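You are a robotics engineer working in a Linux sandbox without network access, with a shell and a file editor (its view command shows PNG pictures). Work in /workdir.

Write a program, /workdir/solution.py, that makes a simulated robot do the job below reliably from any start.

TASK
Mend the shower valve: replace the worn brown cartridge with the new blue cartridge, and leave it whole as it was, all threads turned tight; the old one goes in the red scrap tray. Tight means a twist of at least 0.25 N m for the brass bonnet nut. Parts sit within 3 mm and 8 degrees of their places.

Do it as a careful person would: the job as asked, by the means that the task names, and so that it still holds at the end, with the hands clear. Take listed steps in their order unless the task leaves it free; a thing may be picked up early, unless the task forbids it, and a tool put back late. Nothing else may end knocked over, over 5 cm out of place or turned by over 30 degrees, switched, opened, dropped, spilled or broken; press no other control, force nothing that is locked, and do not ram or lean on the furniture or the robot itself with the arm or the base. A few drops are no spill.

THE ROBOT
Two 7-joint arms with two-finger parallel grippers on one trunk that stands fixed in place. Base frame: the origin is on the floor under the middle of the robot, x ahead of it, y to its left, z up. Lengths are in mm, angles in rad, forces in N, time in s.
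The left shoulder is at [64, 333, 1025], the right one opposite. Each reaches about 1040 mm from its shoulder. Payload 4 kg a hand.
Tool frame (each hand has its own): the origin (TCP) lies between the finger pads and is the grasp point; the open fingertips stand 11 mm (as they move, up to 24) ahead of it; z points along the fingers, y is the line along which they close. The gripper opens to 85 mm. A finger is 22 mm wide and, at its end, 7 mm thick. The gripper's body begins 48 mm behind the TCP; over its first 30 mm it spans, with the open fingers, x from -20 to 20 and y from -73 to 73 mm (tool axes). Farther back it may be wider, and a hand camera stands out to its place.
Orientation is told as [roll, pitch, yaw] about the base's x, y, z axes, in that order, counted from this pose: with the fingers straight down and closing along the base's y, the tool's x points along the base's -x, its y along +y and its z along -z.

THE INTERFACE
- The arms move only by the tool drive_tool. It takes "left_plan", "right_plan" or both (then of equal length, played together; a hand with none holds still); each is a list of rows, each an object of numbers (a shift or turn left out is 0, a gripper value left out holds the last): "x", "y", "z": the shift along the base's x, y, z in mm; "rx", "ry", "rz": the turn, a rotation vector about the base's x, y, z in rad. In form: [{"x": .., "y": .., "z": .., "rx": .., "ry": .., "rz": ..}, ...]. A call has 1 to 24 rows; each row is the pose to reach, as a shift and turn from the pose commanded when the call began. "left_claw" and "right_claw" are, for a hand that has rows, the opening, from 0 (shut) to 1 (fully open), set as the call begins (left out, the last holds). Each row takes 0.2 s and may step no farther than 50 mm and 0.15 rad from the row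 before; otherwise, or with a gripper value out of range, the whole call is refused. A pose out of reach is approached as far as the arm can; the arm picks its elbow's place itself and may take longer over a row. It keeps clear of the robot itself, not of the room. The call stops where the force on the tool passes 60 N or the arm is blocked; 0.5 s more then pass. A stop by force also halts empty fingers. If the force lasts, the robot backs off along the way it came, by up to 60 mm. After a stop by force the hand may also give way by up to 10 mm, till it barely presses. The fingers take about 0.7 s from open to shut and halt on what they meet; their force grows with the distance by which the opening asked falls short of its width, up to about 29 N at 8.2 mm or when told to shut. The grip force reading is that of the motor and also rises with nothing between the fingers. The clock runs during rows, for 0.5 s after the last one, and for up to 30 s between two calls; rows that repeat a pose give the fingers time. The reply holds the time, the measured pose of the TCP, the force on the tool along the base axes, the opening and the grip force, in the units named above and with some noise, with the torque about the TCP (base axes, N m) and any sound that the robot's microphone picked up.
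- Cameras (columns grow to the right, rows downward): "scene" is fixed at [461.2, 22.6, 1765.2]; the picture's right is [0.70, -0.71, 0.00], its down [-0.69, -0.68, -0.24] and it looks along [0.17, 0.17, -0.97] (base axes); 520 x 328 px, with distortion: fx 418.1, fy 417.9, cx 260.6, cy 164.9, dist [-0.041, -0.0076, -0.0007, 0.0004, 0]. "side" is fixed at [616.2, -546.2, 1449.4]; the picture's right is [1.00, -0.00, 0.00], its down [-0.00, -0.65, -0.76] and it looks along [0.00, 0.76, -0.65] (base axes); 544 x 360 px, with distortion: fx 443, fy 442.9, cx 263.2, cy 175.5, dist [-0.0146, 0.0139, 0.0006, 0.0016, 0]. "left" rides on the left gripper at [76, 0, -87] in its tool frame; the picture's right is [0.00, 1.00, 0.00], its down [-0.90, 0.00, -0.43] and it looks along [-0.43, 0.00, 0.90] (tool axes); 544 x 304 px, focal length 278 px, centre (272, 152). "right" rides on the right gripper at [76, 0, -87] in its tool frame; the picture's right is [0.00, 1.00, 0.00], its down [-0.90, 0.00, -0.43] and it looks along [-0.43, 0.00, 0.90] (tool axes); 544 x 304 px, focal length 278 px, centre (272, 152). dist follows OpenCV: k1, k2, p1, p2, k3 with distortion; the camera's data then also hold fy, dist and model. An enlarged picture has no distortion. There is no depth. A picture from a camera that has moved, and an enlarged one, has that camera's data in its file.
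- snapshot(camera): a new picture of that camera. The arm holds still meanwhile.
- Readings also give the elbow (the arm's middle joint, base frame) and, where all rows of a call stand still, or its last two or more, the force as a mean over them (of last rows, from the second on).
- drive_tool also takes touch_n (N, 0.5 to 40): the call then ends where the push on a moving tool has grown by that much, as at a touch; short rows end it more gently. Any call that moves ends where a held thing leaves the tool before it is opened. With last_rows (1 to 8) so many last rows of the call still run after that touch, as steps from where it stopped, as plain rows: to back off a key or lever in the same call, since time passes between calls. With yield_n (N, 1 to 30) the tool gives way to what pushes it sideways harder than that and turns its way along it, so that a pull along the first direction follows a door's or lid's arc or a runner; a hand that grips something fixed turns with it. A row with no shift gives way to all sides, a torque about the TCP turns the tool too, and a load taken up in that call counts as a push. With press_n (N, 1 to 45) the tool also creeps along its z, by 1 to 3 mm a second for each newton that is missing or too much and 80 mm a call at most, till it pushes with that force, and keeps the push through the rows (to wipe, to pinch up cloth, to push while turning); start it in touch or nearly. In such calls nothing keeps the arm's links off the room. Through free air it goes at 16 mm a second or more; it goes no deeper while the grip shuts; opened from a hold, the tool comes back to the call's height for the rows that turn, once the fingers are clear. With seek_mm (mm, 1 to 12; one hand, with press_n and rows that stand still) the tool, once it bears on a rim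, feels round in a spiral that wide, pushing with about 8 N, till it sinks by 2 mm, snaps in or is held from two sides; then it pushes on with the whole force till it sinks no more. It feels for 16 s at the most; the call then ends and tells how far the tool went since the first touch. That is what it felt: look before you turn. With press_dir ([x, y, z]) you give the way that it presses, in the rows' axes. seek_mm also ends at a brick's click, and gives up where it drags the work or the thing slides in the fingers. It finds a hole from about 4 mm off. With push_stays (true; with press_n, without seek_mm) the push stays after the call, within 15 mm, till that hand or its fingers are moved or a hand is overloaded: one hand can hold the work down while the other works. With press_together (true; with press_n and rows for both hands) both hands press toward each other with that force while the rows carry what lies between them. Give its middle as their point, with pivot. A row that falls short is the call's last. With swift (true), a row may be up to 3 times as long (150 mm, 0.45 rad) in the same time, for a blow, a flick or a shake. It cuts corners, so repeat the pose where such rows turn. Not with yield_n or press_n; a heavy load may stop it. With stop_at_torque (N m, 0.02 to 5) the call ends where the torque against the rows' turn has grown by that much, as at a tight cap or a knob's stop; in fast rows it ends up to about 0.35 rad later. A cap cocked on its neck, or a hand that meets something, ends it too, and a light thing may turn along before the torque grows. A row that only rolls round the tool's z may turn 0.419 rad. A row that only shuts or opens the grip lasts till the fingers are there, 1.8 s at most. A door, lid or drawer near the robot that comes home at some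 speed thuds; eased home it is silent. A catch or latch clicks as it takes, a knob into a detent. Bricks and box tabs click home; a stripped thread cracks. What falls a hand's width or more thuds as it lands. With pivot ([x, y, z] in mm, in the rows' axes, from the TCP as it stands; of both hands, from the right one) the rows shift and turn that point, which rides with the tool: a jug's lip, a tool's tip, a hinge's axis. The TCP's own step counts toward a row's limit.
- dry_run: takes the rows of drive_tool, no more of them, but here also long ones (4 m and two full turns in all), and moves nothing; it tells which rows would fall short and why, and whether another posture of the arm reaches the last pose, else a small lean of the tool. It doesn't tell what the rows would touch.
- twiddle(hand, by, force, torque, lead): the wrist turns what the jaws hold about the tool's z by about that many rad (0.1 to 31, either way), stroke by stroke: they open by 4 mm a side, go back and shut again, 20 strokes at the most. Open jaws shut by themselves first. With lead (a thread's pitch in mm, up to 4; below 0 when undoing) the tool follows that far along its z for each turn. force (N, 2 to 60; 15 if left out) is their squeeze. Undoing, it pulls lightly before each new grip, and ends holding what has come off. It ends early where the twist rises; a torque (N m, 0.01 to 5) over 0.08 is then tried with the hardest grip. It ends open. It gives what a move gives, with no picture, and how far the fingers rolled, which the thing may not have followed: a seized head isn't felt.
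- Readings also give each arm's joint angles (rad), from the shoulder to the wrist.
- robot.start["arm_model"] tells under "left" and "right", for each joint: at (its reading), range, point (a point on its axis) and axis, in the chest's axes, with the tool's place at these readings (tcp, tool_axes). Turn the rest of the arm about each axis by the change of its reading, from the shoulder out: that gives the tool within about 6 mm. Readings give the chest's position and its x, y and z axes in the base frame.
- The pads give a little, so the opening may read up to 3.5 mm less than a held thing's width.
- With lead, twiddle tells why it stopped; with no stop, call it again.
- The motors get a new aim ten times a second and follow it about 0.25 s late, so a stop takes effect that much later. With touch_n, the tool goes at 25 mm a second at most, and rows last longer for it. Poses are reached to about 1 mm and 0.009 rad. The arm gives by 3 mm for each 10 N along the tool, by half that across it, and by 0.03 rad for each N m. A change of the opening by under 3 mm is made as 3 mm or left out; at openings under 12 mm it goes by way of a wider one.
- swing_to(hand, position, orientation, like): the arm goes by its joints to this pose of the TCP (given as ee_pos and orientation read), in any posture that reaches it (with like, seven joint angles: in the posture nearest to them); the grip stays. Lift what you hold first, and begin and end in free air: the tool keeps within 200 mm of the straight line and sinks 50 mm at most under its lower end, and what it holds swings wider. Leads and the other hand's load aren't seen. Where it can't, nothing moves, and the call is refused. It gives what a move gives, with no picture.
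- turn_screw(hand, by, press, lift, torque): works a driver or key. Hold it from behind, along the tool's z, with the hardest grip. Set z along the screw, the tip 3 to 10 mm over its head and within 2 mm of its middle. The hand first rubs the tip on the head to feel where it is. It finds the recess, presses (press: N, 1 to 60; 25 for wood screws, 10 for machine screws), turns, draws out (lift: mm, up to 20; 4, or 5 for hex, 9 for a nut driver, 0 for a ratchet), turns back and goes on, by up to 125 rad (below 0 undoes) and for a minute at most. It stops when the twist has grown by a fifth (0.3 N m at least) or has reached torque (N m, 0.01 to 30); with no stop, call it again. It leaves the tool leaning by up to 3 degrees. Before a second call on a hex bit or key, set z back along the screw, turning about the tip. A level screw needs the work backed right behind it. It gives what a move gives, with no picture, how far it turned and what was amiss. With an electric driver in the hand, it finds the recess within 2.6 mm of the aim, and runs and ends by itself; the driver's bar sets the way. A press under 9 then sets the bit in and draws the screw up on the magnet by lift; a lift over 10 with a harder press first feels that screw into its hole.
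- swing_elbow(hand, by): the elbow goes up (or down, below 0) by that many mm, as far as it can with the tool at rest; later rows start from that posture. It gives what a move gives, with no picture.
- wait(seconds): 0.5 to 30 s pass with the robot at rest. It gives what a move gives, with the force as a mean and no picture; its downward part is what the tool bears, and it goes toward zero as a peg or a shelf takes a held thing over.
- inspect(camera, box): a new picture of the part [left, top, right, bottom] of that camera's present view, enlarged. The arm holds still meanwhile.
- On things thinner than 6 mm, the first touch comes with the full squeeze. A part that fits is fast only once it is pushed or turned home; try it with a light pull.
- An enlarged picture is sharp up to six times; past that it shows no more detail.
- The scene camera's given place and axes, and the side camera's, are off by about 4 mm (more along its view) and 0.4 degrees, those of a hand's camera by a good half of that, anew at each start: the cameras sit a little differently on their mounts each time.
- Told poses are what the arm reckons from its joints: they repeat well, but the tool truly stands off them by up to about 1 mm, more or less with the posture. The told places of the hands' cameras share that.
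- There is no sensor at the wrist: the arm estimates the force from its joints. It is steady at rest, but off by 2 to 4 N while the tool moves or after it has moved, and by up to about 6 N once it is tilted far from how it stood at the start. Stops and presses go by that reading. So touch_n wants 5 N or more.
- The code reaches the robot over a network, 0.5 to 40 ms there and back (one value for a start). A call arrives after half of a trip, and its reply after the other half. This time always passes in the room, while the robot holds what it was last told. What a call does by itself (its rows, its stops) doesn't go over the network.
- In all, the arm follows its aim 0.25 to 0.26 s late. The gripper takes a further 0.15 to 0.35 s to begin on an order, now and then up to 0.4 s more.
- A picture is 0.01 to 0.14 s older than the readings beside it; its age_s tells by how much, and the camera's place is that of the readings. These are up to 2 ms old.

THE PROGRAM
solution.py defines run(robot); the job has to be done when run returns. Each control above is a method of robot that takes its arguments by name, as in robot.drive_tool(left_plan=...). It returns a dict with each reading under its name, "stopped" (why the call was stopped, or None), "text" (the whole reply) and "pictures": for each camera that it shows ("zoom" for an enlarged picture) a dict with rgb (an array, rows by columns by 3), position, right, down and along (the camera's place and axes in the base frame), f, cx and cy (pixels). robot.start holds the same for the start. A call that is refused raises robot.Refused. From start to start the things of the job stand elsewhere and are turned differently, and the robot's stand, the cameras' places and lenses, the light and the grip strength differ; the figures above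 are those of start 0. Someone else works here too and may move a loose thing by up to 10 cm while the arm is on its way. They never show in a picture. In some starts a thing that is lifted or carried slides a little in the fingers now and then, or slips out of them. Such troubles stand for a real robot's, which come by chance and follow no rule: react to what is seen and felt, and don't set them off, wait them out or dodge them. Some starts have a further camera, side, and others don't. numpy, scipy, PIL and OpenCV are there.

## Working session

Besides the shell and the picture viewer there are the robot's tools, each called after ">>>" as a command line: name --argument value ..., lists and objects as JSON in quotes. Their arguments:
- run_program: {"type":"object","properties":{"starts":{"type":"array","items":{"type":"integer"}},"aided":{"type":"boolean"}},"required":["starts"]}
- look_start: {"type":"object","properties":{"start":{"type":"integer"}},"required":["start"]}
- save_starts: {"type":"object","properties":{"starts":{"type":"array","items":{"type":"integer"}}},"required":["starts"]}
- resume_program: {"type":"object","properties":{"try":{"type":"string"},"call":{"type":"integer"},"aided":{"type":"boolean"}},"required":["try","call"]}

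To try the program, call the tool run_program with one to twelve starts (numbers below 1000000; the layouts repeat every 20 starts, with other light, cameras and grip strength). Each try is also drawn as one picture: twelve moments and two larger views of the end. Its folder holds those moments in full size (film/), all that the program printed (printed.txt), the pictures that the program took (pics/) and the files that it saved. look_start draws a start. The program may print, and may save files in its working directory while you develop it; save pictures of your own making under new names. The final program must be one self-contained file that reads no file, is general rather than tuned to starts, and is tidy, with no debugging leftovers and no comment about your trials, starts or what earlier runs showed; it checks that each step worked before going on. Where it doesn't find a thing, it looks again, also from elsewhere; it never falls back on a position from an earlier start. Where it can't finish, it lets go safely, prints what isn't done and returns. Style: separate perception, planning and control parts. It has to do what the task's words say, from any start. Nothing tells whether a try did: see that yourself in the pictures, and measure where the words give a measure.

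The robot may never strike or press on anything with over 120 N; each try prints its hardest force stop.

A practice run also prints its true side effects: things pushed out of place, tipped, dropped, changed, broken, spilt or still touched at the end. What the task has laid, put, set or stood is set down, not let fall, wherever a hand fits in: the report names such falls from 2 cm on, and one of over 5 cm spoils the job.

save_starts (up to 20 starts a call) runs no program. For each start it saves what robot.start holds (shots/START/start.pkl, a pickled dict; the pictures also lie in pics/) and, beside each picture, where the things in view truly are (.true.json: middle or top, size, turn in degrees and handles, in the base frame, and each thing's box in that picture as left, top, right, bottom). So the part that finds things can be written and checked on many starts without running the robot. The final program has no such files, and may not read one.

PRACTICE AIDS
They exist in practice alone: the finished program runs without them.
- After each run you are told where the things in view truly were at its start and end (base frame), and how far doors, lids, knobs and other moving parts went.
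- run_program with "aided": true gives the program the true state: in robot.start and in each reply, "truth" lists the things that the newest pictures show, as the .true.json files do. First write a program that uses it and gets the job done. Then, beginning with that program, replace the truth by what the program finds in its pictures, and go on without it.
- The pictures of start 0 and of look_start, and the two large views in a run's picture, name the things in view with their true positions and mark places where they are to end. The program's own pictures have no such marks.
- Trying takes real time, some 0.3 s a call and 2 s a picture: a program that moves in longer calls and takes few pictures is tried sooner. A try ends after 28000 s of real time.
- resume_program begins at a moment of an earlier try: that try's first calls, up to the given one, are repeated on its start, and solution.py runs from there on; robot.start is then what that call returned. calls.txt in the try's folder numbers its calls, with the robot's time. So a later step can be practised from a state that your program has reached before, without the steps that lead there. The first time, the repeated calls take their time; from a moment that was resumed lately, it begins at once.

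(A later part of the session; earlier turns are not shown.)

>>> run_program --starts '[25,27,20,21,24,28,29,32]' --aided true

```text
start 25: the program ran to its end; ended at 509 s after 254 calls; force stops 0; side effects: none; picture: runs/035_start25/film.png
truly, at the start (base frame, mm): new blue cartridge middle [664.0, 235.0, 783.0], turned 142.0 degrees; chrome sleeve middle [545.0, 160.0, 833.0], turned -90.0 degrees; round trim plate middle [545.0, 160.0, 824.0], turned -90.0 degrees; lever handle middle [515.0, 160.0, 872.0], turned -90.0 degrees; shower scrap top [593.0, -83.0, 744.0], turned -113.0 degrees; red scrap tray middle [593.0, -83.0, 754.0], turned -113.0 degrees; yellow patch cord middle [435.0, -311.0, 743.0]; red patch cord middle [530.0, -311.0, 743.0]
truly, at the end (base frame, mm): new blue cartridge middle [664.0, 235.0, 783.0], turned 142.0 degrees; chrome sleeve middle [789.0, -95.0, 763.0], turned -144.0 degrees; round trim plate middle [587.0, 312.0, 752.0], turned -64.0 degrees; lever handle middle [698.0, 74.0, 755.0], turned 66.0 degrees; brass bonnet nut middle [545.0, 160.0, 832.0], turned -90.0 degrees; worn brown cartridge middle [543.0, 160.0, 837.0], turned -90.0 degrees; shower scrap top [593.0, -83.0, 744.0], turned -113.0 degrees; valve leaflet middle [860.0, 140.0, 873.0], turned -76.0 degrees; yellow plug middle [411.0, -433.0, 746.0], turned -180.0 degrees; red scrap tray middle [593.0, -83.0, 754.0], turned -113.0 degrees; yellow plug middle [459.0, -433.0, 746.0], turned 180.0 degrees; yellow patch cord middle [435.0, -311.0, 743.0]
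With the handle: dropped.
With the handle: it did not come to rest where it should.
With the trim plate: dropped.
With the sleeve: dropped.
Stopped: the sleeve was not found. Not done: take off the sleeve; take off the bonnet nut; put the old cartridge in the tray; fit the new cartridge; fit the bonnet nut; fit the sleeve; fit the trim plate; fit the handle.

start 27: the program ran to its end; ended at 999 s after 489 calls; force stops 0; side effects: none; picture: runs/035_start27/film.png
truly, at the start (base frame, mm): new blue cartridge middle [707.0, 416.0, 783.0], turned -127.0 degrees; chrome sleeve middle [645.0, 210.0, 833.0], turned -90.0 degrees; round trim plate middle [645.0, 210.0, 824.0], turned -90.0 degrees; lever handle middle [615.0, 210.0, 872.0], turned -90.0 degrees; shower scrap top [664.0, -19.0, 744.0], turned -121.0 degrees
truly, at the end (base frame, mm): new blue cartridge middle [707.0, 416.0, 783.0], turned -127.0 degrees; chrome sleeve middle [645.0, 210.0, 833.0], turned -90.0 degrees; round trim plate middle [503.0, 350.0, 750.0], turned 153.0 degrees; lever handle middle [763.0, 352.0, 755.0], turned 30.0 degrees; worn brown cartridge middle [643.0, 210.0, 837.0], turned -90.0 degrees; shower scrap top [664.0, -19.0, 744.0], turned -121.0 degrees; red scrap tray middle [664.0, -19.0, 754.0], turned -121.0 degrees
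With the trim plate: dropped.
With the trim plate: the camera does not show how it lies in the hand.
With the trim plate: the camera does not show how it lies in the hand.
With the trim plate: the camera does not show how it lies in the hand.
With the trim plate: it is no longer where it was.
With the trim plate: the camera does not show how it lies in the hand.
With the trim plate: the camera does not show how it lies in the hand.
With the trim plate: the camera does not show how it lies in the hand.
With the trim plate: the camera does not show how it lies in the hand.
With the trim plate: the part slipped out of the fingers.
Stopped: the trim plate could not be brought to its place. Not done: take off the trim plate; take off the sleeve; take off the bonnet nut; put the old cartridge in the tray; fit the new cartridge; fit the bonnet nut; fit the sleeve; fit the trim plate; fit the handle.

start 20: the program ran to its end; ended at 914 s after 458 calls; force stops 0; side effects: none; picture: runs/035_start20/film.png
truly, at the start (base frame, mm): new blue cartridge middle [757.0, 282.0, 783.0], turned -133.0 degrees; chrome sleeve middle [645.0, 160.0, 833.0], turned -90.0 degrees; round trim plate middle [645.0, 160.0, 824.0], turned -90.0 degrees; lever handle middle [615.0, 160.0, 872.0], turned -90.0 degrees; shower scrap top [584.0, -41.0, 744.0], turned -97.0 degrees; red scrap tray middle [584.0, -41.0, 754.0], turned -97.0 degrees
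truly, at the end (base frame, mm): 
With the handle: dropped.
With the trim plate: dropped.
With the trim plate: the camera does not show how it lies in the hand.
With the trim plate: the hand did not get through (it fell short).
With the trim plate: the fingers did not close on it as they should.
With the trim plate: the fingers did not close on it as they should.
With the trim plate: the fingers did not close on it as they should.
With the trim plate: the fingers did not close on it as they should.
With the trim plate: the fingers did not close on it as they should.
With the trim plate: the camera does not show how it lies in the hand.
With the trim plate: the camera does not show how it lies in the hand.
With the trim plate: the fingers did not close on it as they should.
Stopped: the trim plate could not be brought to its place. Not done: take off the trim plate; take off the sleeve; take off the bonnet nut; put the old cartridge in the tray; fit the new cartridge; fit the bonnet nut; fit the sleeve; fit the trim plate; fit the handle.

start 21: the program ran to its end; ended at 1343 s after 633 calls; force stops 0; side effects: shower worn was dropped, not set down; picture: runs/035_start21/film.png
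truly, at the start (base frame, mm): new blue cartridge middle [658.0, 234.0, 783.0], turned 172.0 degrees; chrome sleeve middle [545.0, 110.0, 833.0], turned -90.0 degrees; round trim plate middle [545.0, 110.0, 824.0], turned -90.0 degrees; lever handle middle [515.0, 110.0, 872.0], turned -90.0 degrees; shower scrap top [488.0, -77.0, 744.0], turned -110.0 degrees; red scrap tray middle [488.0, -77.0, 754.0], turned -110.0 degrees; yellow patch cord middle [435.0, -361.0, 743.0]
truly, at the end (base frame, mm): new blue cartridge middle [544.0, 110.0, 837.0], turned -91.0 degrees; chrome sleeve middle [545.0, 111.0, 833.0], turned -115.0 degrees; round trim plate middle [545.0, 110.0, 824.0], turned 39.0 degrees; lever handle middle [516.0, 110.0, 872.0], turned -91.0 degrees; worn brown cartridge middle [476.0, -83.0, 755.0], turned -30.0 degrees; shower scrap top [486.0, -76.0, 744.0], turned -109.0 degrees; red scrap tray middle [486.0, -76.0, 754.0], turned -109.0 degrees; valve leaflet middle [809.0, 118.0, 873.0], turned -86.0 degrees; yellow plug middle [411.0, -483.0, 746.0], turned -180.0 degrees; yellow patch cord middle [435.0, -361.0, 743.0]; yellow plug middle [459.0, -483.0, 746.0], turned 180.0 degrees
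With the trim plate: dropped.
With the sleeve: dropped.
With the bonnet nut: dropped.
With the bonnet nut: the part slipped out of the fingers.
With the bonnet nut: the hand did not get through (it fell short).
With the old cartridge: dropped.
With the sleeve: it is no longer where it was.
The valve is mended.

start 24: the program ran to its end; ended at 898 s after 438 calls; force stops 0; side effects: none; picture: runs/035_start24/film.png
truly, at the start (base frame, mm): new blue cartridge middle [618.0, 253.0, 783.0], turned 171.0 degrees; chrome sleeve middle [495.0, 160.0, 833.0], turned -90.0 degrees; round trim plate middle [495.0, 160.0, 824.0], turned -90.0 degrees; lever handle middle [465.0, 160.0, 872.0], turned -90.0 degrees; shower scrap top [576.0, -43.0, 744.0], turned -80.0 degrees
truly, at the end (base frame, mm): new blue cartridge middle [494.0, 160.0, 837.0], turned -90.0 degrees; chrome sleeve middle [495.0, 159.0, 833.0], turned -87.0 degrees; round trim plate middle [495.0, 159.0, 824.0], turned -90.0 degrees; lever handle middle [466.0, 159.0, 872.0], turned -89.0 degrees; worn brown cartridge middle [577.0, -37.0, 787.0], turned -123.0 degrees; shower scrap top [576.0, -43.0, 744.0], turned -80.0 degrees; red scrap tray middle [576.0, -43.0, 754.0], turned -80.0 degrees; valve leaflet middle [783.0, 46.0, 873.0], turned -84.0 degrees; yellow plug middle [361.0, -433.0, 746.0], turned -180.0 degrees; yellow plug middle [409.0, -433.0, 746.0], turned 180.0 degrees; yellow patch cord middle [385.0, -311.0, 743.0]; red plug middle [456.0, -433.0, 746.0], turned -180.0 degrees
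With the sleeve: dropped.
With the old cartridge: dropped.
With the new cartridge: dropped.
The valve is mended.

start 28: the program ran to its end; ended at 419 s after 215 calls; force stops 0; side effects: none; picture: runs/035_start28/film.png
truly, at the start (base frame, mm): new blue cartridge middle [748.0, 127.0, 783.0], turned 91.0 degrees; chrome sleeve middle [645.0, 110.0, 833.0], turned -90.0 degrees; round trim plate middle [645.0, 110.0, 824.0], turned -90.0 degrees; lever handle middle [615.0, 110.0, 872.0], turned -90.0 degrees; shower scrap top [604.0, -102.0, 744.0], turned -113.0 degrees; red scrap tray middle [604.0, -102.0, 754.0], turned -113.0 degrees; yellow patch cord middle [535.0, -361.0, 743.0]
truly, at the end (base frame, mm): new blue cartridge middle [748.0, 127.0, 783.0], turned 91.0 degrees; chrome sleeve middle [645.0, 110.0, 833.0], turned -90.0 degrees; round trim plate middle [645.0, 110.0, 824.0], turned -90.0 degrees; lever handle middle [506.0, 269.0, 750.0], turned -74.0 degrees; worn brown cartridge middle [643.0, 110.0, 837.0], turned -90.0 degrees; shower scrap top [604.0, -102.0, 744.0], turned -113.0 degrees; red scrap tray middle [604.0, -102.0, 754.0], turned -113.0 degrees
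With the handle: dropped.
With the handle: the hand did not get through (stopped in row 19 (left hand): the arm was blocked (upper arm on something outside); the commanded pose is now the measured one).
With the handle: the hand did not get through (it fell short).
With the handle: the hand did not get through (it fell short).
With the handle: the hand did not get through (it fell short).
With the handle: the hand did not get through (it fell short).
With the handle: the hand did not get through (it fell short).
With the handle: the hand did not get through (it fell short).
With the handle: the hand did not get through (it fell short).
With the handle: the hand did not get through (it fell short).
With the handle: the hand did not get through (it fell short).
With the handle: the hand did not get through (it fell short).
Stopped: the handle could not be brought to its place. Not done: take off the handle; take off the trim plate; take off the sleeve; take off the bonnet nut; put the old cartridge in the tray; fit the new cartridge; fit the bonnet nut; fit the sleeve; fit the trim plate; fit the handle.

start 29: the program ran to its end; ended at 1673 s after 811 calls; force stops 0; side effects: none; picture: runs/035_start29/film.png
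truly, at the start (base frame, mm): new blue cartridge middle [603.0, 329.0, 783.0], turned -40.0 degrees; chrome sleeve middle [495.0, 110.0, 833.0], turned -90.0 degrees; round trim plate middle [495.0, 110.0, 824.0], turned -90.0 degrees; lever handle middle [465.0, 110.0, 872.0], turned -90.0 degrees; shower scrap top [515.0, -136.0, 744.0], turned -70.0 degrees; red scrap tray middle [515.0, -136.0, 754.0], turned -70.0 degrees; valve leaflet middle [737.0, 78.0, 873.0], turned -93.0 degrees; red patch cord middle [480.0, -361.0, 743.0]; yellow patch cord middle [385.0, -361.0, 743.0]
truly, at the end (base frame, mm): new blue cartridge middle [494.0, 110.0, 837.0], turned -90.0 degrees; chrome sleeve middle [495.0, 110.0, 833.0], turned 94.0 degrees; round trim plate middle [496.0, 110.0, 824.0], turned -90.0 degrees; lever handle middle [466.0, 110.0, 872.0], turned -90.0 degrees; worn brown cartridge middle [530.0, -177.0, 757.0], turned -71.0 degrees; shower scrap top [519.0, -135.0, 744.0], turned -70.0 degrees; valve leaflet middle [737.0, 78.0, 873.0], turned -93.0 degrees; red scrap tray middle [519.0, -135.0, 754.0], turned -70.0 degrees; yellow plug middle [361.0, -483.0, 746.0], turned -180.0 degrees; yellow patch cord middle [385.0, -361.0, 743.0]; yellow plug middle [409.0, -483.0, 746.0], turned 180.0 degrees; red plug middle [456.0, -483.0, 746.0], turned -180.0 degrees; red patch cord middle [480.0, -361.0, 743.0]
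With the handle: dropped.
With the handle: it lies too awkwardly in the hand.
With the trim plate: dropped.
With the sleeve: dropped.
With the old cartridge: dropped.
With the new cartridge: it is no longer where it was.
With the handle: it is no longer where it was.
The valve is mended.

start 32: the program ran to its end; ended at 1421 s after 635 calls; force stops 0; side effects: none; picture: runs/035_start32/film.png
truly, at the start (base frame, mm): new blue cartridge middle [624.0, 112.0, 783.0], turned -154.0 degrees; chrome sleeve middle [495.0, 110.0, 833.0], turned -90.0 degrees; round trim plate middle [495.0, 110.0, 824.0], turned -90.0 degrees; lever handle middle [465.0, 110.0, 872.0], turned -90.0 degrees; shower scrap top [517.0, -134.0, 744.0], turned -53.0 degrees; red scrap tray middle [517.0, -134.0, 754.0], turned -53.0 degrees; red patch cord middle [480.0, -361.0, 743.0]; yellow patch cord middle [385.0, -361.0, 743.0]
truly, at the end (base frame, mm): new blue cartridge middle [493.0, 110.0, 837.0], turned -90.0 degrees; chrome sleeve middle [496.0, 110.0, 833.0], turned 145.0 degrees; round trim plate middle [495.0, 110.0, 824.0], turned -92.0 degrees; lever handle middle [466.0, 110.0, 872.0], turned -90.0 degrees; worn brown cartridge middle [520.0, -133.0, 787.0], turned -121.0 degrees; shower scrap top [517.0, -134.0, 744.0], turned -53.0 degrees; red scrap tray middle [517.0, -134.0, 754.0], turned -53.0 degrees; valve leaflet middle [794.0, 141.0, 873.0], turned -97.0 degrees; yellow plug middle [361.0, -483.0, 746.0], turned -180.0 degrees; yellow patch cord middle [385.0, -361.0, 743.0]; yellow plug middle [409.0, -483.0, 746.0], turned 180.0 degrees; red plug middle [456.0, -483.0, 746.0], turned -180.0 degrees; red patch cord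 middle [480.0, -361.0, 743.0]
With the handle: dropped.
With the trim plate: dropped.
With the sleeve: dropped.
With the sleeve: it is no longer where it was.
With the sleeve: it is no longer where it was.
With the new cartridge: dropped.
The valve is mended.
```

```bash
cd /workdir && wc -l solution.py && awk '/= DROP/{f=1} f' runs/035_start28/log.txt | grep -v "^>" | cut -c1-215 | head -60
```

```text
1835 solution.py
  = DROP at [607 214 857] 10 20
      c54 t102 [-10.8 30.3 -25.7]x4 claw=0.61 -> [595.5 245.8 830.5] [0.00 -0.01 -2.75] F [0 0 1] T 0.09 w 52.0 0.0 q [0.5 0.8 0.7 1.5 -0.6 1.1 -0.1] 
      c55 t103 [0.0 0.0 25.0]x3  -> [595.8 245.8 856.3] [0.00 -0.01 -2.75] F [1 1 1] T 0.08 w 52.0 0.0 q [0.5 0.8 0.7 1.4 -0.6 1.1 -0.1] 
      c56 t105 [0.0 0.0 0.0]x1 claw=0 -> [595.8 245.9 856.0] [0.00 -0.01 -2.75] F [1 1 1] T 0.09 w 0.0 31.5 q [0.5 0.8 0.7 1.4 -0.6 1.1 -0.1] 
PRINT With the handle: dropped.
      c57 t106 [0.0 0.0 0.0]x1 claw=0.14 -> [595.8 245.9 856.1] [0.00 -0.01 -2.75] F [1 1 1] T 0.08 w 12.0 0.0 q [0.5 0.8 0.7 1.4 -0.6 1.1 -0.1] 
      c58 t108 [0.3 0.2 45.0]x10 touch_n=20 -> [596.3 245.6 901.2] [0.00 -0.01 -2.75] F [-0 -0 0] T 0.04 w 12.0 0.0 q [0.6 0.8 0.8 1.4 -0.5 1.2 -0.1] 
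      c59 t110 [-25.5 -9.6 -70.4]x4 claw=1 -> [570.6 236.8 830.1] [0.00 -0.00 -2.62] F [0 1 0] T 0.08 w 85.2 0.1 q [0.6 0.8 0.7 1.6 -0.6 1.0 -0.2] 
      c61 t114 [-36.2 6.8 -8.3]x16 claw=1 -> [534.2 242.7 822.2] [0.48 0.15 -2.06] F [-0 1 -0] T -0.02 w 85.2 0.1 q [0.5 0.6 0.5 2.2 -2.0 0.3 0.7] 
      c63 t116 swing_to  -> [533.8 242.4 821.8] [0.47 0.15 -2.06] F [-1 -0 -0] T -0.01 w 85.2 0.0 q [0.8 0.7 1.0 2.2 -1.8 0.6 0.5] 
      c64 t120 [36.4 -8.9 9.0]x18 claw=1 -> [570.3 233.8 831.1] [0.00 0.00 2.09] F [-0 1 0] T 0.05 w 85.2 0.1 q [0.6 0.8 0.8 1.6 -0.7 1.0 1.4] 
  = fit_near handle v[21, 22, 23] s0.02 [594.1 240.2 757.0] yaw -140.2 tilt 1.4 | err [-127.4 -52.1 17.0] yaw 14 T.tilt 180 1.3s
      c66 t126 [13.2 -193.8 295.8]x20 claw=1 -> [583.4 39.6 1126.8] [-0.00 0.45 3.14] F [-0 1 1] T -0.1 w 85.2 0.2 q [1.3 0.7 1.4 1.2 -0.7 1.3 -0.1] 
      c67 t127 [0.1 0.4 0.1]x1 claw=1 -> [584.2 39.8 1126.8] [-0.00 0.45 -3.14] F [-1 0 0] T -0.1 w 85.2 0.2 q [1.3 0.7 1.4 1.2 -0.7 1.3 -0.1] 
      c69 t129 swing_to  -> [584.1 39.4 1126.8] [-0.00 0.45 3.14] F [-1 1 0] T -0.19 w 85.2 0.1 q [1.2 0.5 1.0 1.2 -0.3 1.2 -0.3] 
      c70 t131 [21.1 170.6 -4.2]x8 claw=1 -> [605.2 210.8 1122.5] [-0.00 0.20 -3.14] F [0 -1 0] T 0.11 w 85.2 0.2 q [0.7 0.5 0.9 1.1 -0.4 1.5 0.1] 
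    tray True [606 -103] [24, 25]
  = leads [678 266 755] [720 284 755] [648 206 763] [639 104 895]
      c72 t134 [96.3 56.1 -246.5]x9 claw=1 -> [701.4 266.9 875.5] [0.00 0.00 3.14] F [0 0 0] T 0.07 w 85.2 0.0 q [0.4 1.0 0.7 0.9 -0.6 1.4 0.2] 
      c74 t137 [-23.0 -23.3 0.5]x14 claw=1 -> [678.7 243.2 877.0] [-0.01 -0.00 1.57] F [1 0 1] T 0.0 w 85.2 0.0 q [0.3 0.9 0.4 1.0 -0.3 1.3 1.6] 
      c76 t138 swing_to  -> [678.7 243.3 876.6] [-0.01 -0.00 1.57] F [1 1 1] T 0.04 w 85.2 0.0 q [0.4 0.9 0.7 1.0 -0.6 1.3 1.7] 
  = fit_lying handle v[26, 27] s0.75 [672.5 260.2 768.5] yaw 25.9 tilt 178.9 | err [-0.2 -1.3 -1.5] yaw 180 T.tilt 180 2.8s
      c77 t145 [21.8 30.3 -46.8]x14 claw=1 -> [701.0 273.3 830.2] [0.00 0.00 3.14] F [-1 -1 1] T 0.22 w 85.2 0.2 q [0.4 1.1 0.9 1.0 -0.8 1.4 0.3] 
      c79 t149 [-36.9 3.9 -8.9]x16 claw=1 -> [663.8 277.5 821.6] [0.05 0.49 -3.12] F [-1 1 -1] T -0.11 w 85.2 0.0 q [0.5 0.8 0.7 1.8 -1.4 0.5 1.1] 
  = fit_near handle v[28, 29] s0.65 [672.8 260.2 769.4] yaw 26.0 tilt 179.2 | err [0.1 -1.1 -0.2] yaw -180 T.tilt 180 0.7s
  = grip None 0.1s
  = detour w32 z[0.00 0.00 1.00] y[0.00 1.00 0.00] at[-0 0 4] cost0.0 13.8s
      c81 t168 [8.5 -16.5 -17.3]x19 claw=0.64 -> [671.6 260.5 803.7] [0.00 0.02 -2.69] F [0 0 1] T 0.2 w 54.4 0.1 q [0.5 1.1 1.0 1.2 -0.9 1.3 -0.0] 
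  = fit_slid handle v[30] s0.73 [672.9 260.1 769.4] yaw 26.4 tilt 179.2 | err [0.1 -1.0 -0.2] yaw -180 T.tilt 180 0.3s
      c83 t171 [1.3 0.5 -37.4]x7 touch_n=10 -> [673.4 261.6 766.6] [0.01 0.01 -2.69] F [-0 1 2] T 0.27 w 54.4 0.0 q [0.5 1.2 0.9 1.2 -0.9 1.2 -0.0] 
      c84 t172 [0.0 0.0 0.0]x1 claw=0 -> [673.4 261.5 766.8] [0.01 0.01 -2.69] F [-0 1 2] T 0.27 w 32.0 40.6 q [0.5 1.2 0.9 1.2 -0.9 1.2 -0.0] 
      c85 t174 [0.0 0.0 14.3]x4  -> [673.3 261.3 781.1] [0.01 0.01 -2.69] F [0 0 -2] T -0.04 w 32.0 39.6 q [0.5 1.1 1.0 1.2 -0.9 1.2 -0.0] 
  = fit_held handle v[31] s0.69 [672.9 260.3 784.1] yaw 26.2 tilt 179.7 | err [-0.1 -1.0 -0.0] yaw -180 T.tilt 180 | held [-0.5 -0.0 -3.6] d [0.2 -0.0 -0.5] [0.3 -1.0 -0.2] Td [0.5 -1.0 -0.0] 2.1s
  = placing ('[703 262 770]', 60, 180)
      c87 t178 [29.9 1.8 -0.7]x7  -> [703.4 262.9 780.4] [0.00 0.01 -2.10] F [-0 1 -0] T 0.06 w 32.0 39.8 q [0.5 1.2 1.0 1.0 -1.0 1.3 -0.7] 
  = fit_held handle v[32] s0.65 [703.1 261.3 783.6] yaw 59.8 tilt 179.2 | err [-0.3 -1.5 -0.1] yaw 180 T.tilt 180 | held [-0.7 0.0 -3.6] d [-0.2 0.1 0.1] [0.3 0.8 0.2] Td [1.4 -0.4 -0.4] 2.0s
      c89 t181 [-0.2 0.4 -3.9]x2 touch_n=8 -> [702.6 264.1 776.3] [0.01 0.00 -2.09] F [1 -1 0] T 0.1 w 32.0 39.8 q [0.5 1.2 1.0 1.0 -1.0 1.3 -0.7] 
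      c90 t182 [0.0 0.0 -12.0]x4 touch_n=6 -> [703.4 263.9 766.9] [0.01 0.00 -2.09] F [-2 1 5] T 0.16 w 32.0 39.8 q [0.5 1.2 1.0 1.0 -1.0 1.3 -0.7] 
      c91 t184 [0.0 0.0 -12.0]x7 touch_n=6 -> [703.3 263.9 766.9] [0.01 0.00 -2.09] F [-1 0 2] T 0.2 w 32.0 40.0 q [0.5 1.2 1.0 1.0 -1.0 1.3 -0.7] stopped in row 4 (left hand): the force on the tool changed by as mu
      c92 t185 [0.0 0.0 0.0]x1 claw=0.64 -> [703.3 263.9 766.9] [0.01 0.00 -2.09] F [-1 0 1] T 0.19 w 54.0 0.1 q [0.5 1.2 1.0 1.0 -1.0 1.3 -0.7] 
      c93 t186 [-0.4 0.2 38.0]x5  -> [702.6 263.8 804.9] [0.01 0.00 -2.09] F [1 0 0] T 0.07 w 54.0 0.0 q [0.5 1.2 1.1 1.0 -1.0 1.4 -0.7] 
      c94 t188 [15.6 26.2 26.3]x3 claw=1 -> [718.6 290.4 831.0] [-0.00 -0.00 -2.09] F [-1 -1 1] T 0.08 w 85.2 0.0 q [0.4 1.2 1.1 0.9 -0.9 1.5 -0.7] 
      c96 t191 [0.4 -2.8 0.2]x14 claw=1 -> [718.9 287.8 831.2] [-0.00 0.00 2.62] F [-1 -0 -1] T 0.14 w 85.2 0.0 q [0.3 1.1 0.8 0.9 -0.8 1.4 0.8] 
  = fit_near handle v[33, 34] s0.71 [703.2 261.8 769.5] yaw 60.2 tilt 178.6 | err [-0.1 -1.3 -0.7] yaw -180 T.tilt 180 0.8s
      c98 t193 [0.5 -1.0 -0.6]x1 claw=1 -> [718.9 286.6 830.5] [0.01 0.00 2.62] F [1 -0 -0] T 0.13 w 85.2 0.1 q [0.3 1.1 0.8 0.9 -0.8 1.4 0.8] 
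      c100 t197 [-19.7 3.8 -2.4]x20 claw=1 -> [700.0 289.8 828.4] [0.21 -0.11 -1.19] F [-0 0 1] T -0.12 w 85.2 0.0 q [0.6 1.1 1.2 1.4 -1.2 1.2 -1.3] 
      c101 t198 [-1.8 0.7 -0.4]x2 claw=1 -> [698.1 290.5 828.1] [0.21 -0.14 -1.07] F [-0 -1 1] T 0.11 w 85.2 0.1 q [0.6 1.1 1.2 1.4 -1.2 1.1 -1.4] 
      c103 t200 swing_to  -> [698.3 290.7 828.2] [0.20 -0.14 -1.07] F [-1 -1 -0] T 0.06 w 85.2 0.1 q [0.4 0.9 0.8 1.4 -0.8 0.9 -1.6] 
      c104 t203 [20.3 -1.5 2.4]x10 claw=1 -> [718.3 288.9 830.9] [0.00 0.00 -2.10] F [-0 -0 -0] T 0.12 w 85.2 0.1 q [0.3 1.1 0.6 0.9 -0.5 1.3 -0.9] 
  = fit_near handle v[35, 36, 37] s0.73 [703.2 261.6 769.1] yaw 60.4 tilt 178.6 | err [-0.7 -1.5 -1.6] yaw -180 T.tilt 180 1.1s
      c106 t207 [-134.7 -248.9 296.0]x13 claw=1 -> [583.7 39.9 1126.8] [0.00 0.45 3.14] F [-0 -0 1] T -0.01 w 85.2 0.0 q [1.0 0.4 0.5 1.2 -0.0 1.2 -0.5] 
      c108 t209 swing_to  -> [583.3 39.9 1126.3] [0.00 0.45 -3.14] F [0 1 0] T -0.02 w 85.2 0.1 q [1.2 0.5 1.0 1.2 -0.3 1.2 -0.3] 
      c109 t211 [22.0 170.1 -3.7]x8 claw=1 -> [605.0 210.6 1122.8] [-0.00 0.20 3.14] F [0 -1 1] T 0.06 w 85.2 0.0 q [0.7 0.5 0.9 1.1 -0.4 1.5 0.1] 
    tray True [606 -103] [38, 39]
  = grip None 0.1s
  = detour w32 z[0.00 0.71 0.71] y[-1.00 -0.00 -0.00] at[0 -14 -8] cost1.8 13.6s
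      c111 t230 [43.6 45.2 -209.1]x20 claw=0.64 -> [648.8 255.2 914.0] [0.22 0.53 2.84] F [0 -1 -0] T 0.02 w 54.0 0.0 q [0.2 0.6 0.5 1.7 -1.1 0.8 1.3] 
      c112 t233 [23.8 25.5 -115.2]x12 claw=0.64 -> [673.3 281.0 798.8] [0.04 0.79 2.66] F [-1 -0 1] T 0.11 w 54.0 0.3 q [0.0 0.8 0.3 1.9 -2.0 0.7 2.5] 
  = fit_slid handle v[40] s0.76 [702.8 261.4 769.1] yaw 60.2 tilt 178.6 | err [-0.9 -1.8 -1.6] yaw -180 T.tilt 180 0.3s
      c114 t235 [17.6 -11.6 -21.5]x6 touch_n=10 -> [690.1 269.0 777.5] [0.03 0.79 2.64] F [-1 0 -0] T 0.04 w 54.0 0.0 q [0.1 0.9 0.3 1.9 -2.1 0.7 2.5] 
```

```bash
cd /workdir && for s in 20 27; do echo "== $s"; awk '/> move.*trim plate/{f=1} f' runs/035_start$s/log.txt | grep -E "= (detour|placing|fit_held|fit_near|DROP)|PRINT|> drag|claw=0 " | sed -E 's/ \| held.*//; s/ q \[.*//' | cut -c1-140 | head -42; done
```

```text
== 20
      c91 t163 [0.0 0.0 0.0]x1 claw=0 -> [645.1 160.1 842.6] [0.00 -0.00 -3.14] F [-0 -0 2] T -0.25 w 55.2 30.7
  = fit_held trim plate v[33] s0.77 [644.1 159.1 894.9] yaw -179.9 tilt 0.3 | err [-0.9 -0.8 0.8] yaw 0 T.tilt 0
  = placing ('[699 385 740]', -150, 0)
  = DROP at [664 240 922] 6 22
      c97 t176 [0.0 0.0 0.0]x1 claw=0 -> [672.3 272.7 923.0] [0.00 -0.00 -2.88] F [-1 -1 -1] T -0.09 w 0.0 23.5
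PRINT With the trim plate: dropped.
  = fit_near trim plate v[34, 35, 36] s0.03 [661.9 260.1 820.9] yaw -164.9 tilt 0.7 | err [89.9 -138.0 75.8] yaw 176 T.tilt 169 1.2s
  = fit_near trim plate v[41, 42] s0.90 [570.7 399.0 764.7] yaw 15.2 tilt 169.2 | err [-0.7 -0.7 -0.0] yaw -4 T.tilt 169 0.5s
  = detour w45 z[0.00 -0.00 1.00] y[0.50 0.87 0.00] at[21 36 -9] cost3.0 2.1s
      c125 t225 [0.0 0.0 0.0]x1 claw=0 -> [600.4 372.4 780.9] [0.17 -0.08 -2.36] F [-1 -0 1] T -0.04 w 40.5 30.9
  = fit_held trim plate v[44] s0.61 [570.2 398.7 779.3] yaw 15.7 tilt 169.7 | err [-0.2 -0.9 0.6] yaw -3 T.tilt 169
  = placing ('[639 427 760]', 30, 180)
  = fit_held trim plate v[45] s0.75 [638.5 426.8 772.6] yaw 30.0 tilt 179.9 | err [-0.5 -1.2 -0.3] yaw -3 T.tilt 179
  = fit_near trim plate v[46, 47] s0.94 [639.7 428.2 759.9] yaw 30.0 tilt 179.8 | err [-0.3 0.2 0.0] yaw -4 T.tilt 180 0.5s
  = fit_near trim plate v[48, 49, 50] s0.93 [639.3 427.7 759.8] yaw 30.1 tilt 179.5 | err [-0.6 -0.3 -0.0] yaw -4 T.tilt 180 0.7s
  = detour w45 z[0.61 -0.35 0.71] y[-0.50 -0.87 -0.00] at[14 40 -6] cost3.0 2.1s
      c155 t289 [0.0 0.0 0.0]x1 claw=0 -> [673.8 400.8 767.2] [-0.00 -0.80 1.05] F [-1 0 2] T -0.22 w 42.0 30.3
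  = fit_held trim plate v[54] s0.20 [638.8 423.7 760.3] yaw 29.6 tilt 167.1 | err [-2.2 -6.3 -3.3] yaw -4 T.tilt 171
PRINT With the trim plate: the camera does not show how it lies in the hand.
  = placing ('[642 427 760]', 60, 180)
PRINT With the trim plate: the hand did not get through (it fell short).
  = fit_near trim plate v[55, 56, 57] s0.36 [650.9 431.7 778.1] yaw 60.1 tilt 178.8 | err [-0.3 -0.2 18.2] yaw 0 T.tilt 180 0.7s
  = fit_near trim plate v[62, 63] s0.95 [650.7 432.0 759.9] yaw -120.0 tilt 179.8 | err [-0.3 0.0 0.0] yaw -180 T.tilt 180 0.4s
  = detour w45 z[-0.00 0.00 1.00] y[-0.87 -0.50 -0.00] at[36 21 -9] cost3.0 2.0s
      c190 t362 [0.0 0.0 0.0]x1 claw=0 -> [615.3 412.2 769.5] [0.00 0.00 -1.04] F [-2 -1 0] T -0.02 w 39.5 30.6
PRINT With the trim plate: the fingers did not close on it as they should.
  = fit_near trim plate v[65, 66, 67] s0.94 [651.4 432.9 759.6] yaw -120.1 tilt 179.8 | err [-0.6 -0.1 -0.3] yaw 180 T.tilt 180 0.5s
  = detour w45 z[-0.00 0.00 1.00] y[0.87 0.50 -0.00] at[-36 -21 -9] cost3.0 2.0s
      c207 t394 [0.0 0.0 0.0]x1 claw=0 -> [688.5 454.7 769.6] [-0.00 -0.00 2.09] F [-1 -0 0] T -0.05 w 39.5 30.9
PRINT With the trim plate: the fingers did not close on it as they should.
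  = fit_near trim plate v[71, 72, 73] s0.93 [650.6 432.7 759.8] yaw -119.9 tilt 179.8 | err [-0.3 -0.3 -0.0] yaw -180 T.tilt 180 0.6s
  = detour w45 z[0.00 -0.00 1.00] y[0.50 0.87 0.00] at[21 36 -9] cost3.0 1.9s
      c227 t433 [0.0 0.0 0.0]x1 claw=0 -> [609.8 433.5 769.9] [-0.01 -0.00 1.57] F [-2 -0 0] T 0.26 w 39.5 30.4
PRINT With the trim plate: the fingers did not close on it as they should.
  = fit_near trim plate v[77, 78, 79] s0.89 [651.7 432.7 760.0] yaw -119.9 tilt 178.9 | err [-1.2 -0.2 0.2] yaw -180 T.tilt 180 0.6s
  = detour w45 z[-0.13 0.22 0.97] y[0.87 0.50 -0.00] at[-35 -23 -9] cost3.0 1.9s
      c247 t471 [0.0 0.0 0.0]x1 claw=0 -> [690.5 450.3 770.4] [-0.02 -0.26 2.09] F [-3 0 1] T -0.21 w 40.5 30.9
  = fit_held trim plate v[83] s0.72 [651.5 432.9 774.5] yaw -121.2 tilt 179.5 | err [-0.4 -0.1 0.6] yaw 179 T.tilt 180
  = placing ('[705 403 760]', 60, 180)
  = fit_held trim plate v[84] s0.83 [705.5 402.3 773.1] yaw 59.6 tilt 179.6 | err [-0.4 -0.8 0.3] yaw 179 T.tilt 179
  = fit_near trim plate v[85, 86] s0.95 [705.9 403.5 760.0] yaw 60.0 tilt 179.7 | err [-1.0 -0.5 0.2] yaw 179 T.tilt 180 0.4s
  = fit_near trim plate v[87, 88, 89] s0.90 [705.9 403.7 760.2] yaw 60.0 tilt 179.4 | err [-1.1 -0.4 0.3] yaw 179 T.tilt 180 0.6s
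== 27
      c75 t135 [0.0 0.0 0.0]x1 claw=0 -> [645.0 210.7 842.8] [-0.00 -0.00 3.14] F [-1 -1 0] T -0.05 w 55.7 36.5
  = fit_held trim plate v[27] s0.83 [645.0 211.8 894.7] yaw 179.9 tilt 0.1 | err [0.0 0.8 0.5] yaw -0 T.tilt 0
  = placing ('[589 415 740]', -150, 0)
  = DROP at [615 321 918] 9 21
      c82 t150 [0.0 0.0 0.0]x1 claw=0 -> [610.2 335.6 890.5] [0.34 0.02 -2.81] F [-3 -0 -2] T -0.11 w 0.0 29.5
PRINT With the trim plate: dropped.
  = fit_near trim plate v[28, 29, 30] s0.01 [622.4 328.4 788.2] yaw -161.1 tilt 20.8 | err [23.1 -167.4 47.4] yaw -144 T.tilt 180 1.0s
  = fit_near trim plate v[35, 36] s0.94 [597.9 500.2 759.5] yaw 18.8 tilt 179.7 | err [-0.1 1.2 -0.3] yaw 36 T.tilt 180 0.5s
  = detour w45 z[0.61 0.35 0.71] y[0.50 -0.87 -0.00] at[-27 32 -6] cost3.0 3.2s
      c111 t204 [0.0 0.0 0.0]x1 claw=0 -> [583.3 459.2 767.0] [0.01 -0.79 -0.20] F [-3 -2 2] T 0.05 w 42.3 35.3
  = fit_held trim plate v[38] s0.39 [596.3 499.6 766.3] yaw 18.5 tilt 169.9 | err [-3.0 -2.1 2.6] yaw 35 T.tilt 171
PRINT With the trim plate: the camera does not show how it lies in the hand.
  = placing ('[589 415 760]', 19, 180)
  = fit_held trim plate v[39] s0.43 [586.0 415.0 765.4] yaw 18.6 tilt 170.2 | err [-3.1 -0.6 1.7] yaw 36 T.tilt 170
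  = fit_near trim plate v[40, 41, 42] s0.94 [588.0 414.5 759.6] yaw 18.9 tilt 180.0 | err [-0.0 0.5 -0.2] yaw 36 T.tilt 180 0.7s
  = detour w45 z[0.61 0.35 0.71] y[0.50 -0.87 -0.00] at[-27 32 -6] cost3.0 3.2s
      c135 t260 [0.0 0.0 0.0]x1 claw=0 -> [573.2 374.3 767.8] [0.01 -0.79 -0.20] F [-3 -1 2] T -0.14 w 42.3 35.9
  = fit_held trim plate v[46] s0.51 [585.8 414.1 765.8] yaw 18.8 tilt 170.3 | err [-3.6 -2.6 2.1] yaw 36 T.tilt 171
  = fit_held trim plate v[47] s0.30 [587.2 413.7 772.8] yaw 18.3 tilt 169.5 | err [2.6 -1.1 5.1] yaw 32 T.tilt 162
PRINT With the trim plate: the camera does not show how it lies in the hand.
  = placing ('[589 417 764]', 19, 170)
  = fit_held trim plate v[48] s0.30 [587.9 416.3 776.1] yaw 19.3 tilt 169.6 | err [0.5 -0.4 8.4] yaw 31 T.tilt 160
PRINT With the trim plate: the camera does not show how it lies in the hand.
  = fit_near trim plate v[49, 50, 51] s0.43 [586.7 412.5 770.7] yaw 18.8 tilt 169.2 | err [-0.7 -4.2 3.0] yaw 31 T.tilt 160 0.6s
  = fit_near trim plate v[56, 57] s0.94 [586.5 411.5 759.4] yaw -161.3 tilt 179.7 | err [-0.5 -3.5 -8.4] yaw -149 T.tilt 160 0.5s
  = detour w45 z[-0.00 0.00 1.00] y[-1.00 -0.00 -0.00] at[42 0 -9] cost3.0 3.1s
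PRINT With the trim plate: it is no longer where it was.
  = fit_near trim plate v[63, 64] s0.95 [597.8 488.5 759.5] yaw 18.7 tilt 179.7 | err [-0.2 0.6 -0.4] yaw 32 T.tilt 180 0.4s
  = detour w45 z[0.61 0.35 0.71] y[0.50 -0.87 -0.00] at[-27 32 -6] cost3.0 3.0s
      c184 t359 [0.0 0.0 0.0]x1 claw=0 -> [582.4 448.6 767.9] [0.01 -0.79 -0.21] F [-3 -0 3] T -0.19 w 41.2 36.4
  = fit_held trim plate v[66] s0.50 [593.5 487.8 765.7] yaw 18.0 tilt 170.7 | err [-3.9 -2.7 1.9] yaw 30 T.tilt 170
  = fit_held trim plate v[67] s0.46 [592.9 487.3 773.9] yaw 18.8 tilt 168.9 | err [-4.6 -2.5 1.2] yaw 31 T.tilt 168
  = fit_held trim plate v[68] s0.53 [593.0 487.4 778.9] yaw 19.1 tilt 168.2 | err [-5.5 -2.6 2.3] yaw 31 T.tilt 168
  = placing ('[577 415 803]', 90, 74)
  = fit_held trim plate v[69] s0.47 [576.2 414.6 816.7] yaw 89.8 tilt 74.1 | err [-1.8 -1.9 5.4] yaw 170 T.tilt 75
  = fit_near trim plate v[70, 71] s0.08 [589.3 366.8 746.1] yaw 89.9 tilt 0.7 | err [9.2 -48.3 -45.0] yaw 162 T.tilt 65 0.6s
  = fit_near trim plate v[76, 77] s0.93 [554.4 492.8 759.5] yaw -90.1 tilt 179.6 | err [-25.6 77.8 -51.4] yaw -18 T.tilt 65 0.4s
  = detour w45 z[-0.00 -0.00 1.00] y[0.87 -0.50 0.00] at[36 -21 -9] cost3.0 2.9s
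      c219 t439 [0.0 0.0 0.0]x1 claw=0 -> [575.1 454.9 769.2] [-0.01 0.01 -2.62] F [-2 -1 1] T -0.13 w 40.7 36.3
  = fit_held trim plate v[79] s0.63 [554.3 492.5 774.7] yaw -90.1 tilt 178.9 | err [1.3 -0.3 -0.1] yaw 22 T.tilt 180
  = placing ('[577 424 760]', -30, 180)
  = fit_held trim plate v[80] s0.74 [576.0 423.9 772.4] yaw -29.5 tilt 179.5 | err [1.1 0.9 0.5] yaw 22 T.tilt 179
```

```bash
cd /workdir && ls && wc -l src/*.py && cat /tmp/ed1.py && cat build.py
```

```text
build.py
dev
good_024.py
good_032.py
kin_test.py
lib0.py
pics
runs
sheet.py
shots
solution.py
src
start0
tmp
trouble.py
util.py
  187 src/a_geometry.py
  134 src/b_parts.py
  237 src/c_perception.py
  237 src/d_bench.py
  319 src/e_plan.py
  143 src/f_control.py
  473 src/g_job.py
 1730 total
import re
def sub(f,a,b,n=1):
    p=f'/workdir/src/{f}'; s=open(p).read()
    assert s.count(a)>=1,(f,a)
    assert n!=1 or s.count(a)==1,('many',f,a)
    open(p,'w').write(s.replace(a,b))

def cut(f,a,b,new):
    p=f'/workdir/src/{f}'; s=open(p).read(); i=s.index(a); j=s.index(b,i) if b else len(s)
    open(p,'w').write(s[:i]+new+s[j:])
import sys,glob
s=''
for f in sorted(glob.glob('/workdir/src/[a-z]_*.py')):
    t=''.join(l for l in open(f) if not l.rstrip().endswith('# dev'))
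    s+=('\n\n' if s else '')+t.strip('\n')+'\n'
for x in sys.argv[1:]: s+='\n\n'+open(f'/workdir/dev/{x}.py').read()
open('/workdir/solution.py','w').write(s); print(len(s.split('\n')),'lines; long:',[i+1 for i,l in enumerate(s.split('# ---- development')[0].split('\n')) if len(l)>120])
```

```bash
cd /workdir && cat src/f_control.py
```

```text
from e_plan import *  # dev
# ======================================================================================
# Control: the arm and its camera
# ======================================================================================


class Mishap(Exception):
    """A step went wrong, and may be tried again."""


class Slip(Mishap):
    """The part left the fingers."""


class Unfinished(Exception):
    """The job cannot go on."""


class Arm:
    ROWS_PER_CALL = 20

    def __init__(self, robot, hand):
        self.robot, self.hand, self.reply = robot, hand, robot.start
        self.bias = np.zeros(3)

    def read(self, name):
        return np.array(self.reply[f"{self.hand}_{name}"], float)

    @property
    def reading(self):
        axes = Rotation.from_euler("xyz", self.read("orientation")).as_matrix() @ np.diag([-1, 1, -1])
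        return pose_of(axes, self.read("ee_pos"))

    @property
    def pose(self):
        return shift(self.bias) @ self.reading

    @property
    def opening(self):
        return float(self.read("grip_width"))

    def call(self, control, **arguments):
        """Runs a control and gives why it stopped, if it did."""
        self.reply = getattr(self.robot, control)(**arguments)
        stopped = self.reply["stopped"]
        if stopped and "left the tool" in stopped:
            raise Slip("the part slipped out of the fingers")
        return stopped

    def drive(self, rows, opening=None, **options):
        """Rows are shifts and turns, six numbers each, from the pose last commanded."""
        options[f"{self.hand}_plan"] = [dict(zip(("x", "y", "z", "rx", "ry", "rz"), map(float, row))) for row in rows]
        if opening is not None:
            options[f"{self.hand}_claw"] = opening / FULL_OPENING
        return self.call("drive_tool", **options)

    def follow(self, poses, pace=40, **options):
        """Goes through the poses at so many mm a row at most, and comes to rest."""
        path = [self.pose]
        for pose in poses:
            last = path[-1]
            length = max(np.linalg.norm((pose - last)[:3, 3]) / pace, np.linalg.norm(turn_between(last, pose)) / 0.125)
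            count = int(np.ceil(length - 0.05))
            path += [between(last, pose, (index + 1) / count) for index in range(count)]
        path = path[1:] + [poses[-1]]
        for first in range(0, len(path), self.ROWS_PER_CALL):
            base = self.pose
            if first and not self.is_at(path[first - 1]):
                return "it fell short"
            rows = [np.r_[(pose - base)[:3, 3], turn_between(base, pose)] for pose in path[first:][:self.ROWS_PER_CALL]]
            stopped = self.drive(rows, **options)
            if stopped:
                return stopped
        return None

    def is_at(self, pose):
        return np.linalg.norm((pose - self.pose)[:3, 3]) < 8 and np.linalg.norm(turn_between(pose, self.pose)) < 0.04

    def fly(self, poses, pace=40, **options):
        """Follows poses through free air."""
        stopped = self.follow(poses, pace, **options)
        if stopped or not self.is_at(poses[-1]):
            raise Mishap(f"the hand did not get through ({stopped or 'it fell short'})")

    def nudge(self, vector, pace=5, **options):
        """Shifts the commanded pose, so that a load on the tool stays as it is."""
        return self.follow([shift(vector) @ self.pose], pace, **options)

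    def roll(self, angle, rise=0.0, **options):
        """Turns the tool, pointing down, about the vertical."""
        shares = np.linspace(0, 1, 2 + int(abs(angle) / 0.3))[1:]
        return self.drive([np.r_[share * rise * Z, share * angle * Z] for share in shares], **options)

    def set_opening(self, opening):
        self.drive([np.zeros(6)], opening)

    def swing(self, like):
        """Takes the posture nearest to these joint angles, for the same tool pose."""
        try:
            self.call("swing_to", hand=self.hand, position=self.read("ee_pos").tolist(),
                      orientation=self.read("orientation").tolist(), like=like.tolist())
        except self.robot.Refused:
            print("The arm keeps its posture.")


class Camera:
    """The camera on an arm's hand."""

    def __init__(self, arm):
        self.arm, self.first = arm, arm.robot.start["pictures"][arm.hand]
        self.mount, self.error, self.records = None, np.eye(4), []
        self.register(self.first)

    def register(self, picture):
        """Fits the told mount, and the bias of the arm's readings, to all pictures so far."""
        self.records.append((self.arm.reading, camera_pose(picture)))
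        tools, eyes = map(np.array, zip(*self.records))
        rows = [np.hstack([tool[:3, :3], np.eye(3)]) for tool in tools] + [0.2 * np.eye(6)[3:]]
        place, self.arm.bias = np.split(
            np.linalg.lstsq(np.vstack(rows), np.r_[(eyes - tools)[:, :3, 3].ravel(), 0, 0, 0], rcond=None)[0], 2)
        axes = Rotation.from_matrix(tools[:, :3, :3].transpose(0, 2, 1) @ eyes[:, :3, :3]).mean()
        self.mount = pose_of(axes.as_matrix(), place)

    def tool_of(self, view):
        return view.told @ inverse(self.mount)

    def view_of(self, picture, screens):
        self.register(picture)
        view = View(picture, self.error, screens)
        view.screens.append((finger_shape(round(self.arm.opening) + 1), self.tool_of(view)))
        return view

    def wide(self, screens=()):
        return self.view_of(self.arm.robot.snapshot(camera=self.arm.hand)["pictures"][self.arm.hand], screens)

    def close(self, point, radius, screens=()):
        """An enlarged view of what lies within a radius of a point."""
        local = apply(inverse(self.arm.pose @ self.mount @ self.error), point)
        size, scale = np.array(self.first["rgb"].shape[1::-1]), self.first["f"] / max(local[2], 30)
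        half = size / 2 * np.clip(2 * radius * scale / size[1], 1 / 6, 1)
        centre = np.clip((self.first["cx"], self.first["cy"]) + local[:2] * scale, half, size - half)
        box = np.r_[centre - half, centre + half].astype(int).tolist()
        return self.view_of(self.arm.robot.inspect(camera=self.arm.hand, box=box)["pictures"]["zoom"], screens)
```

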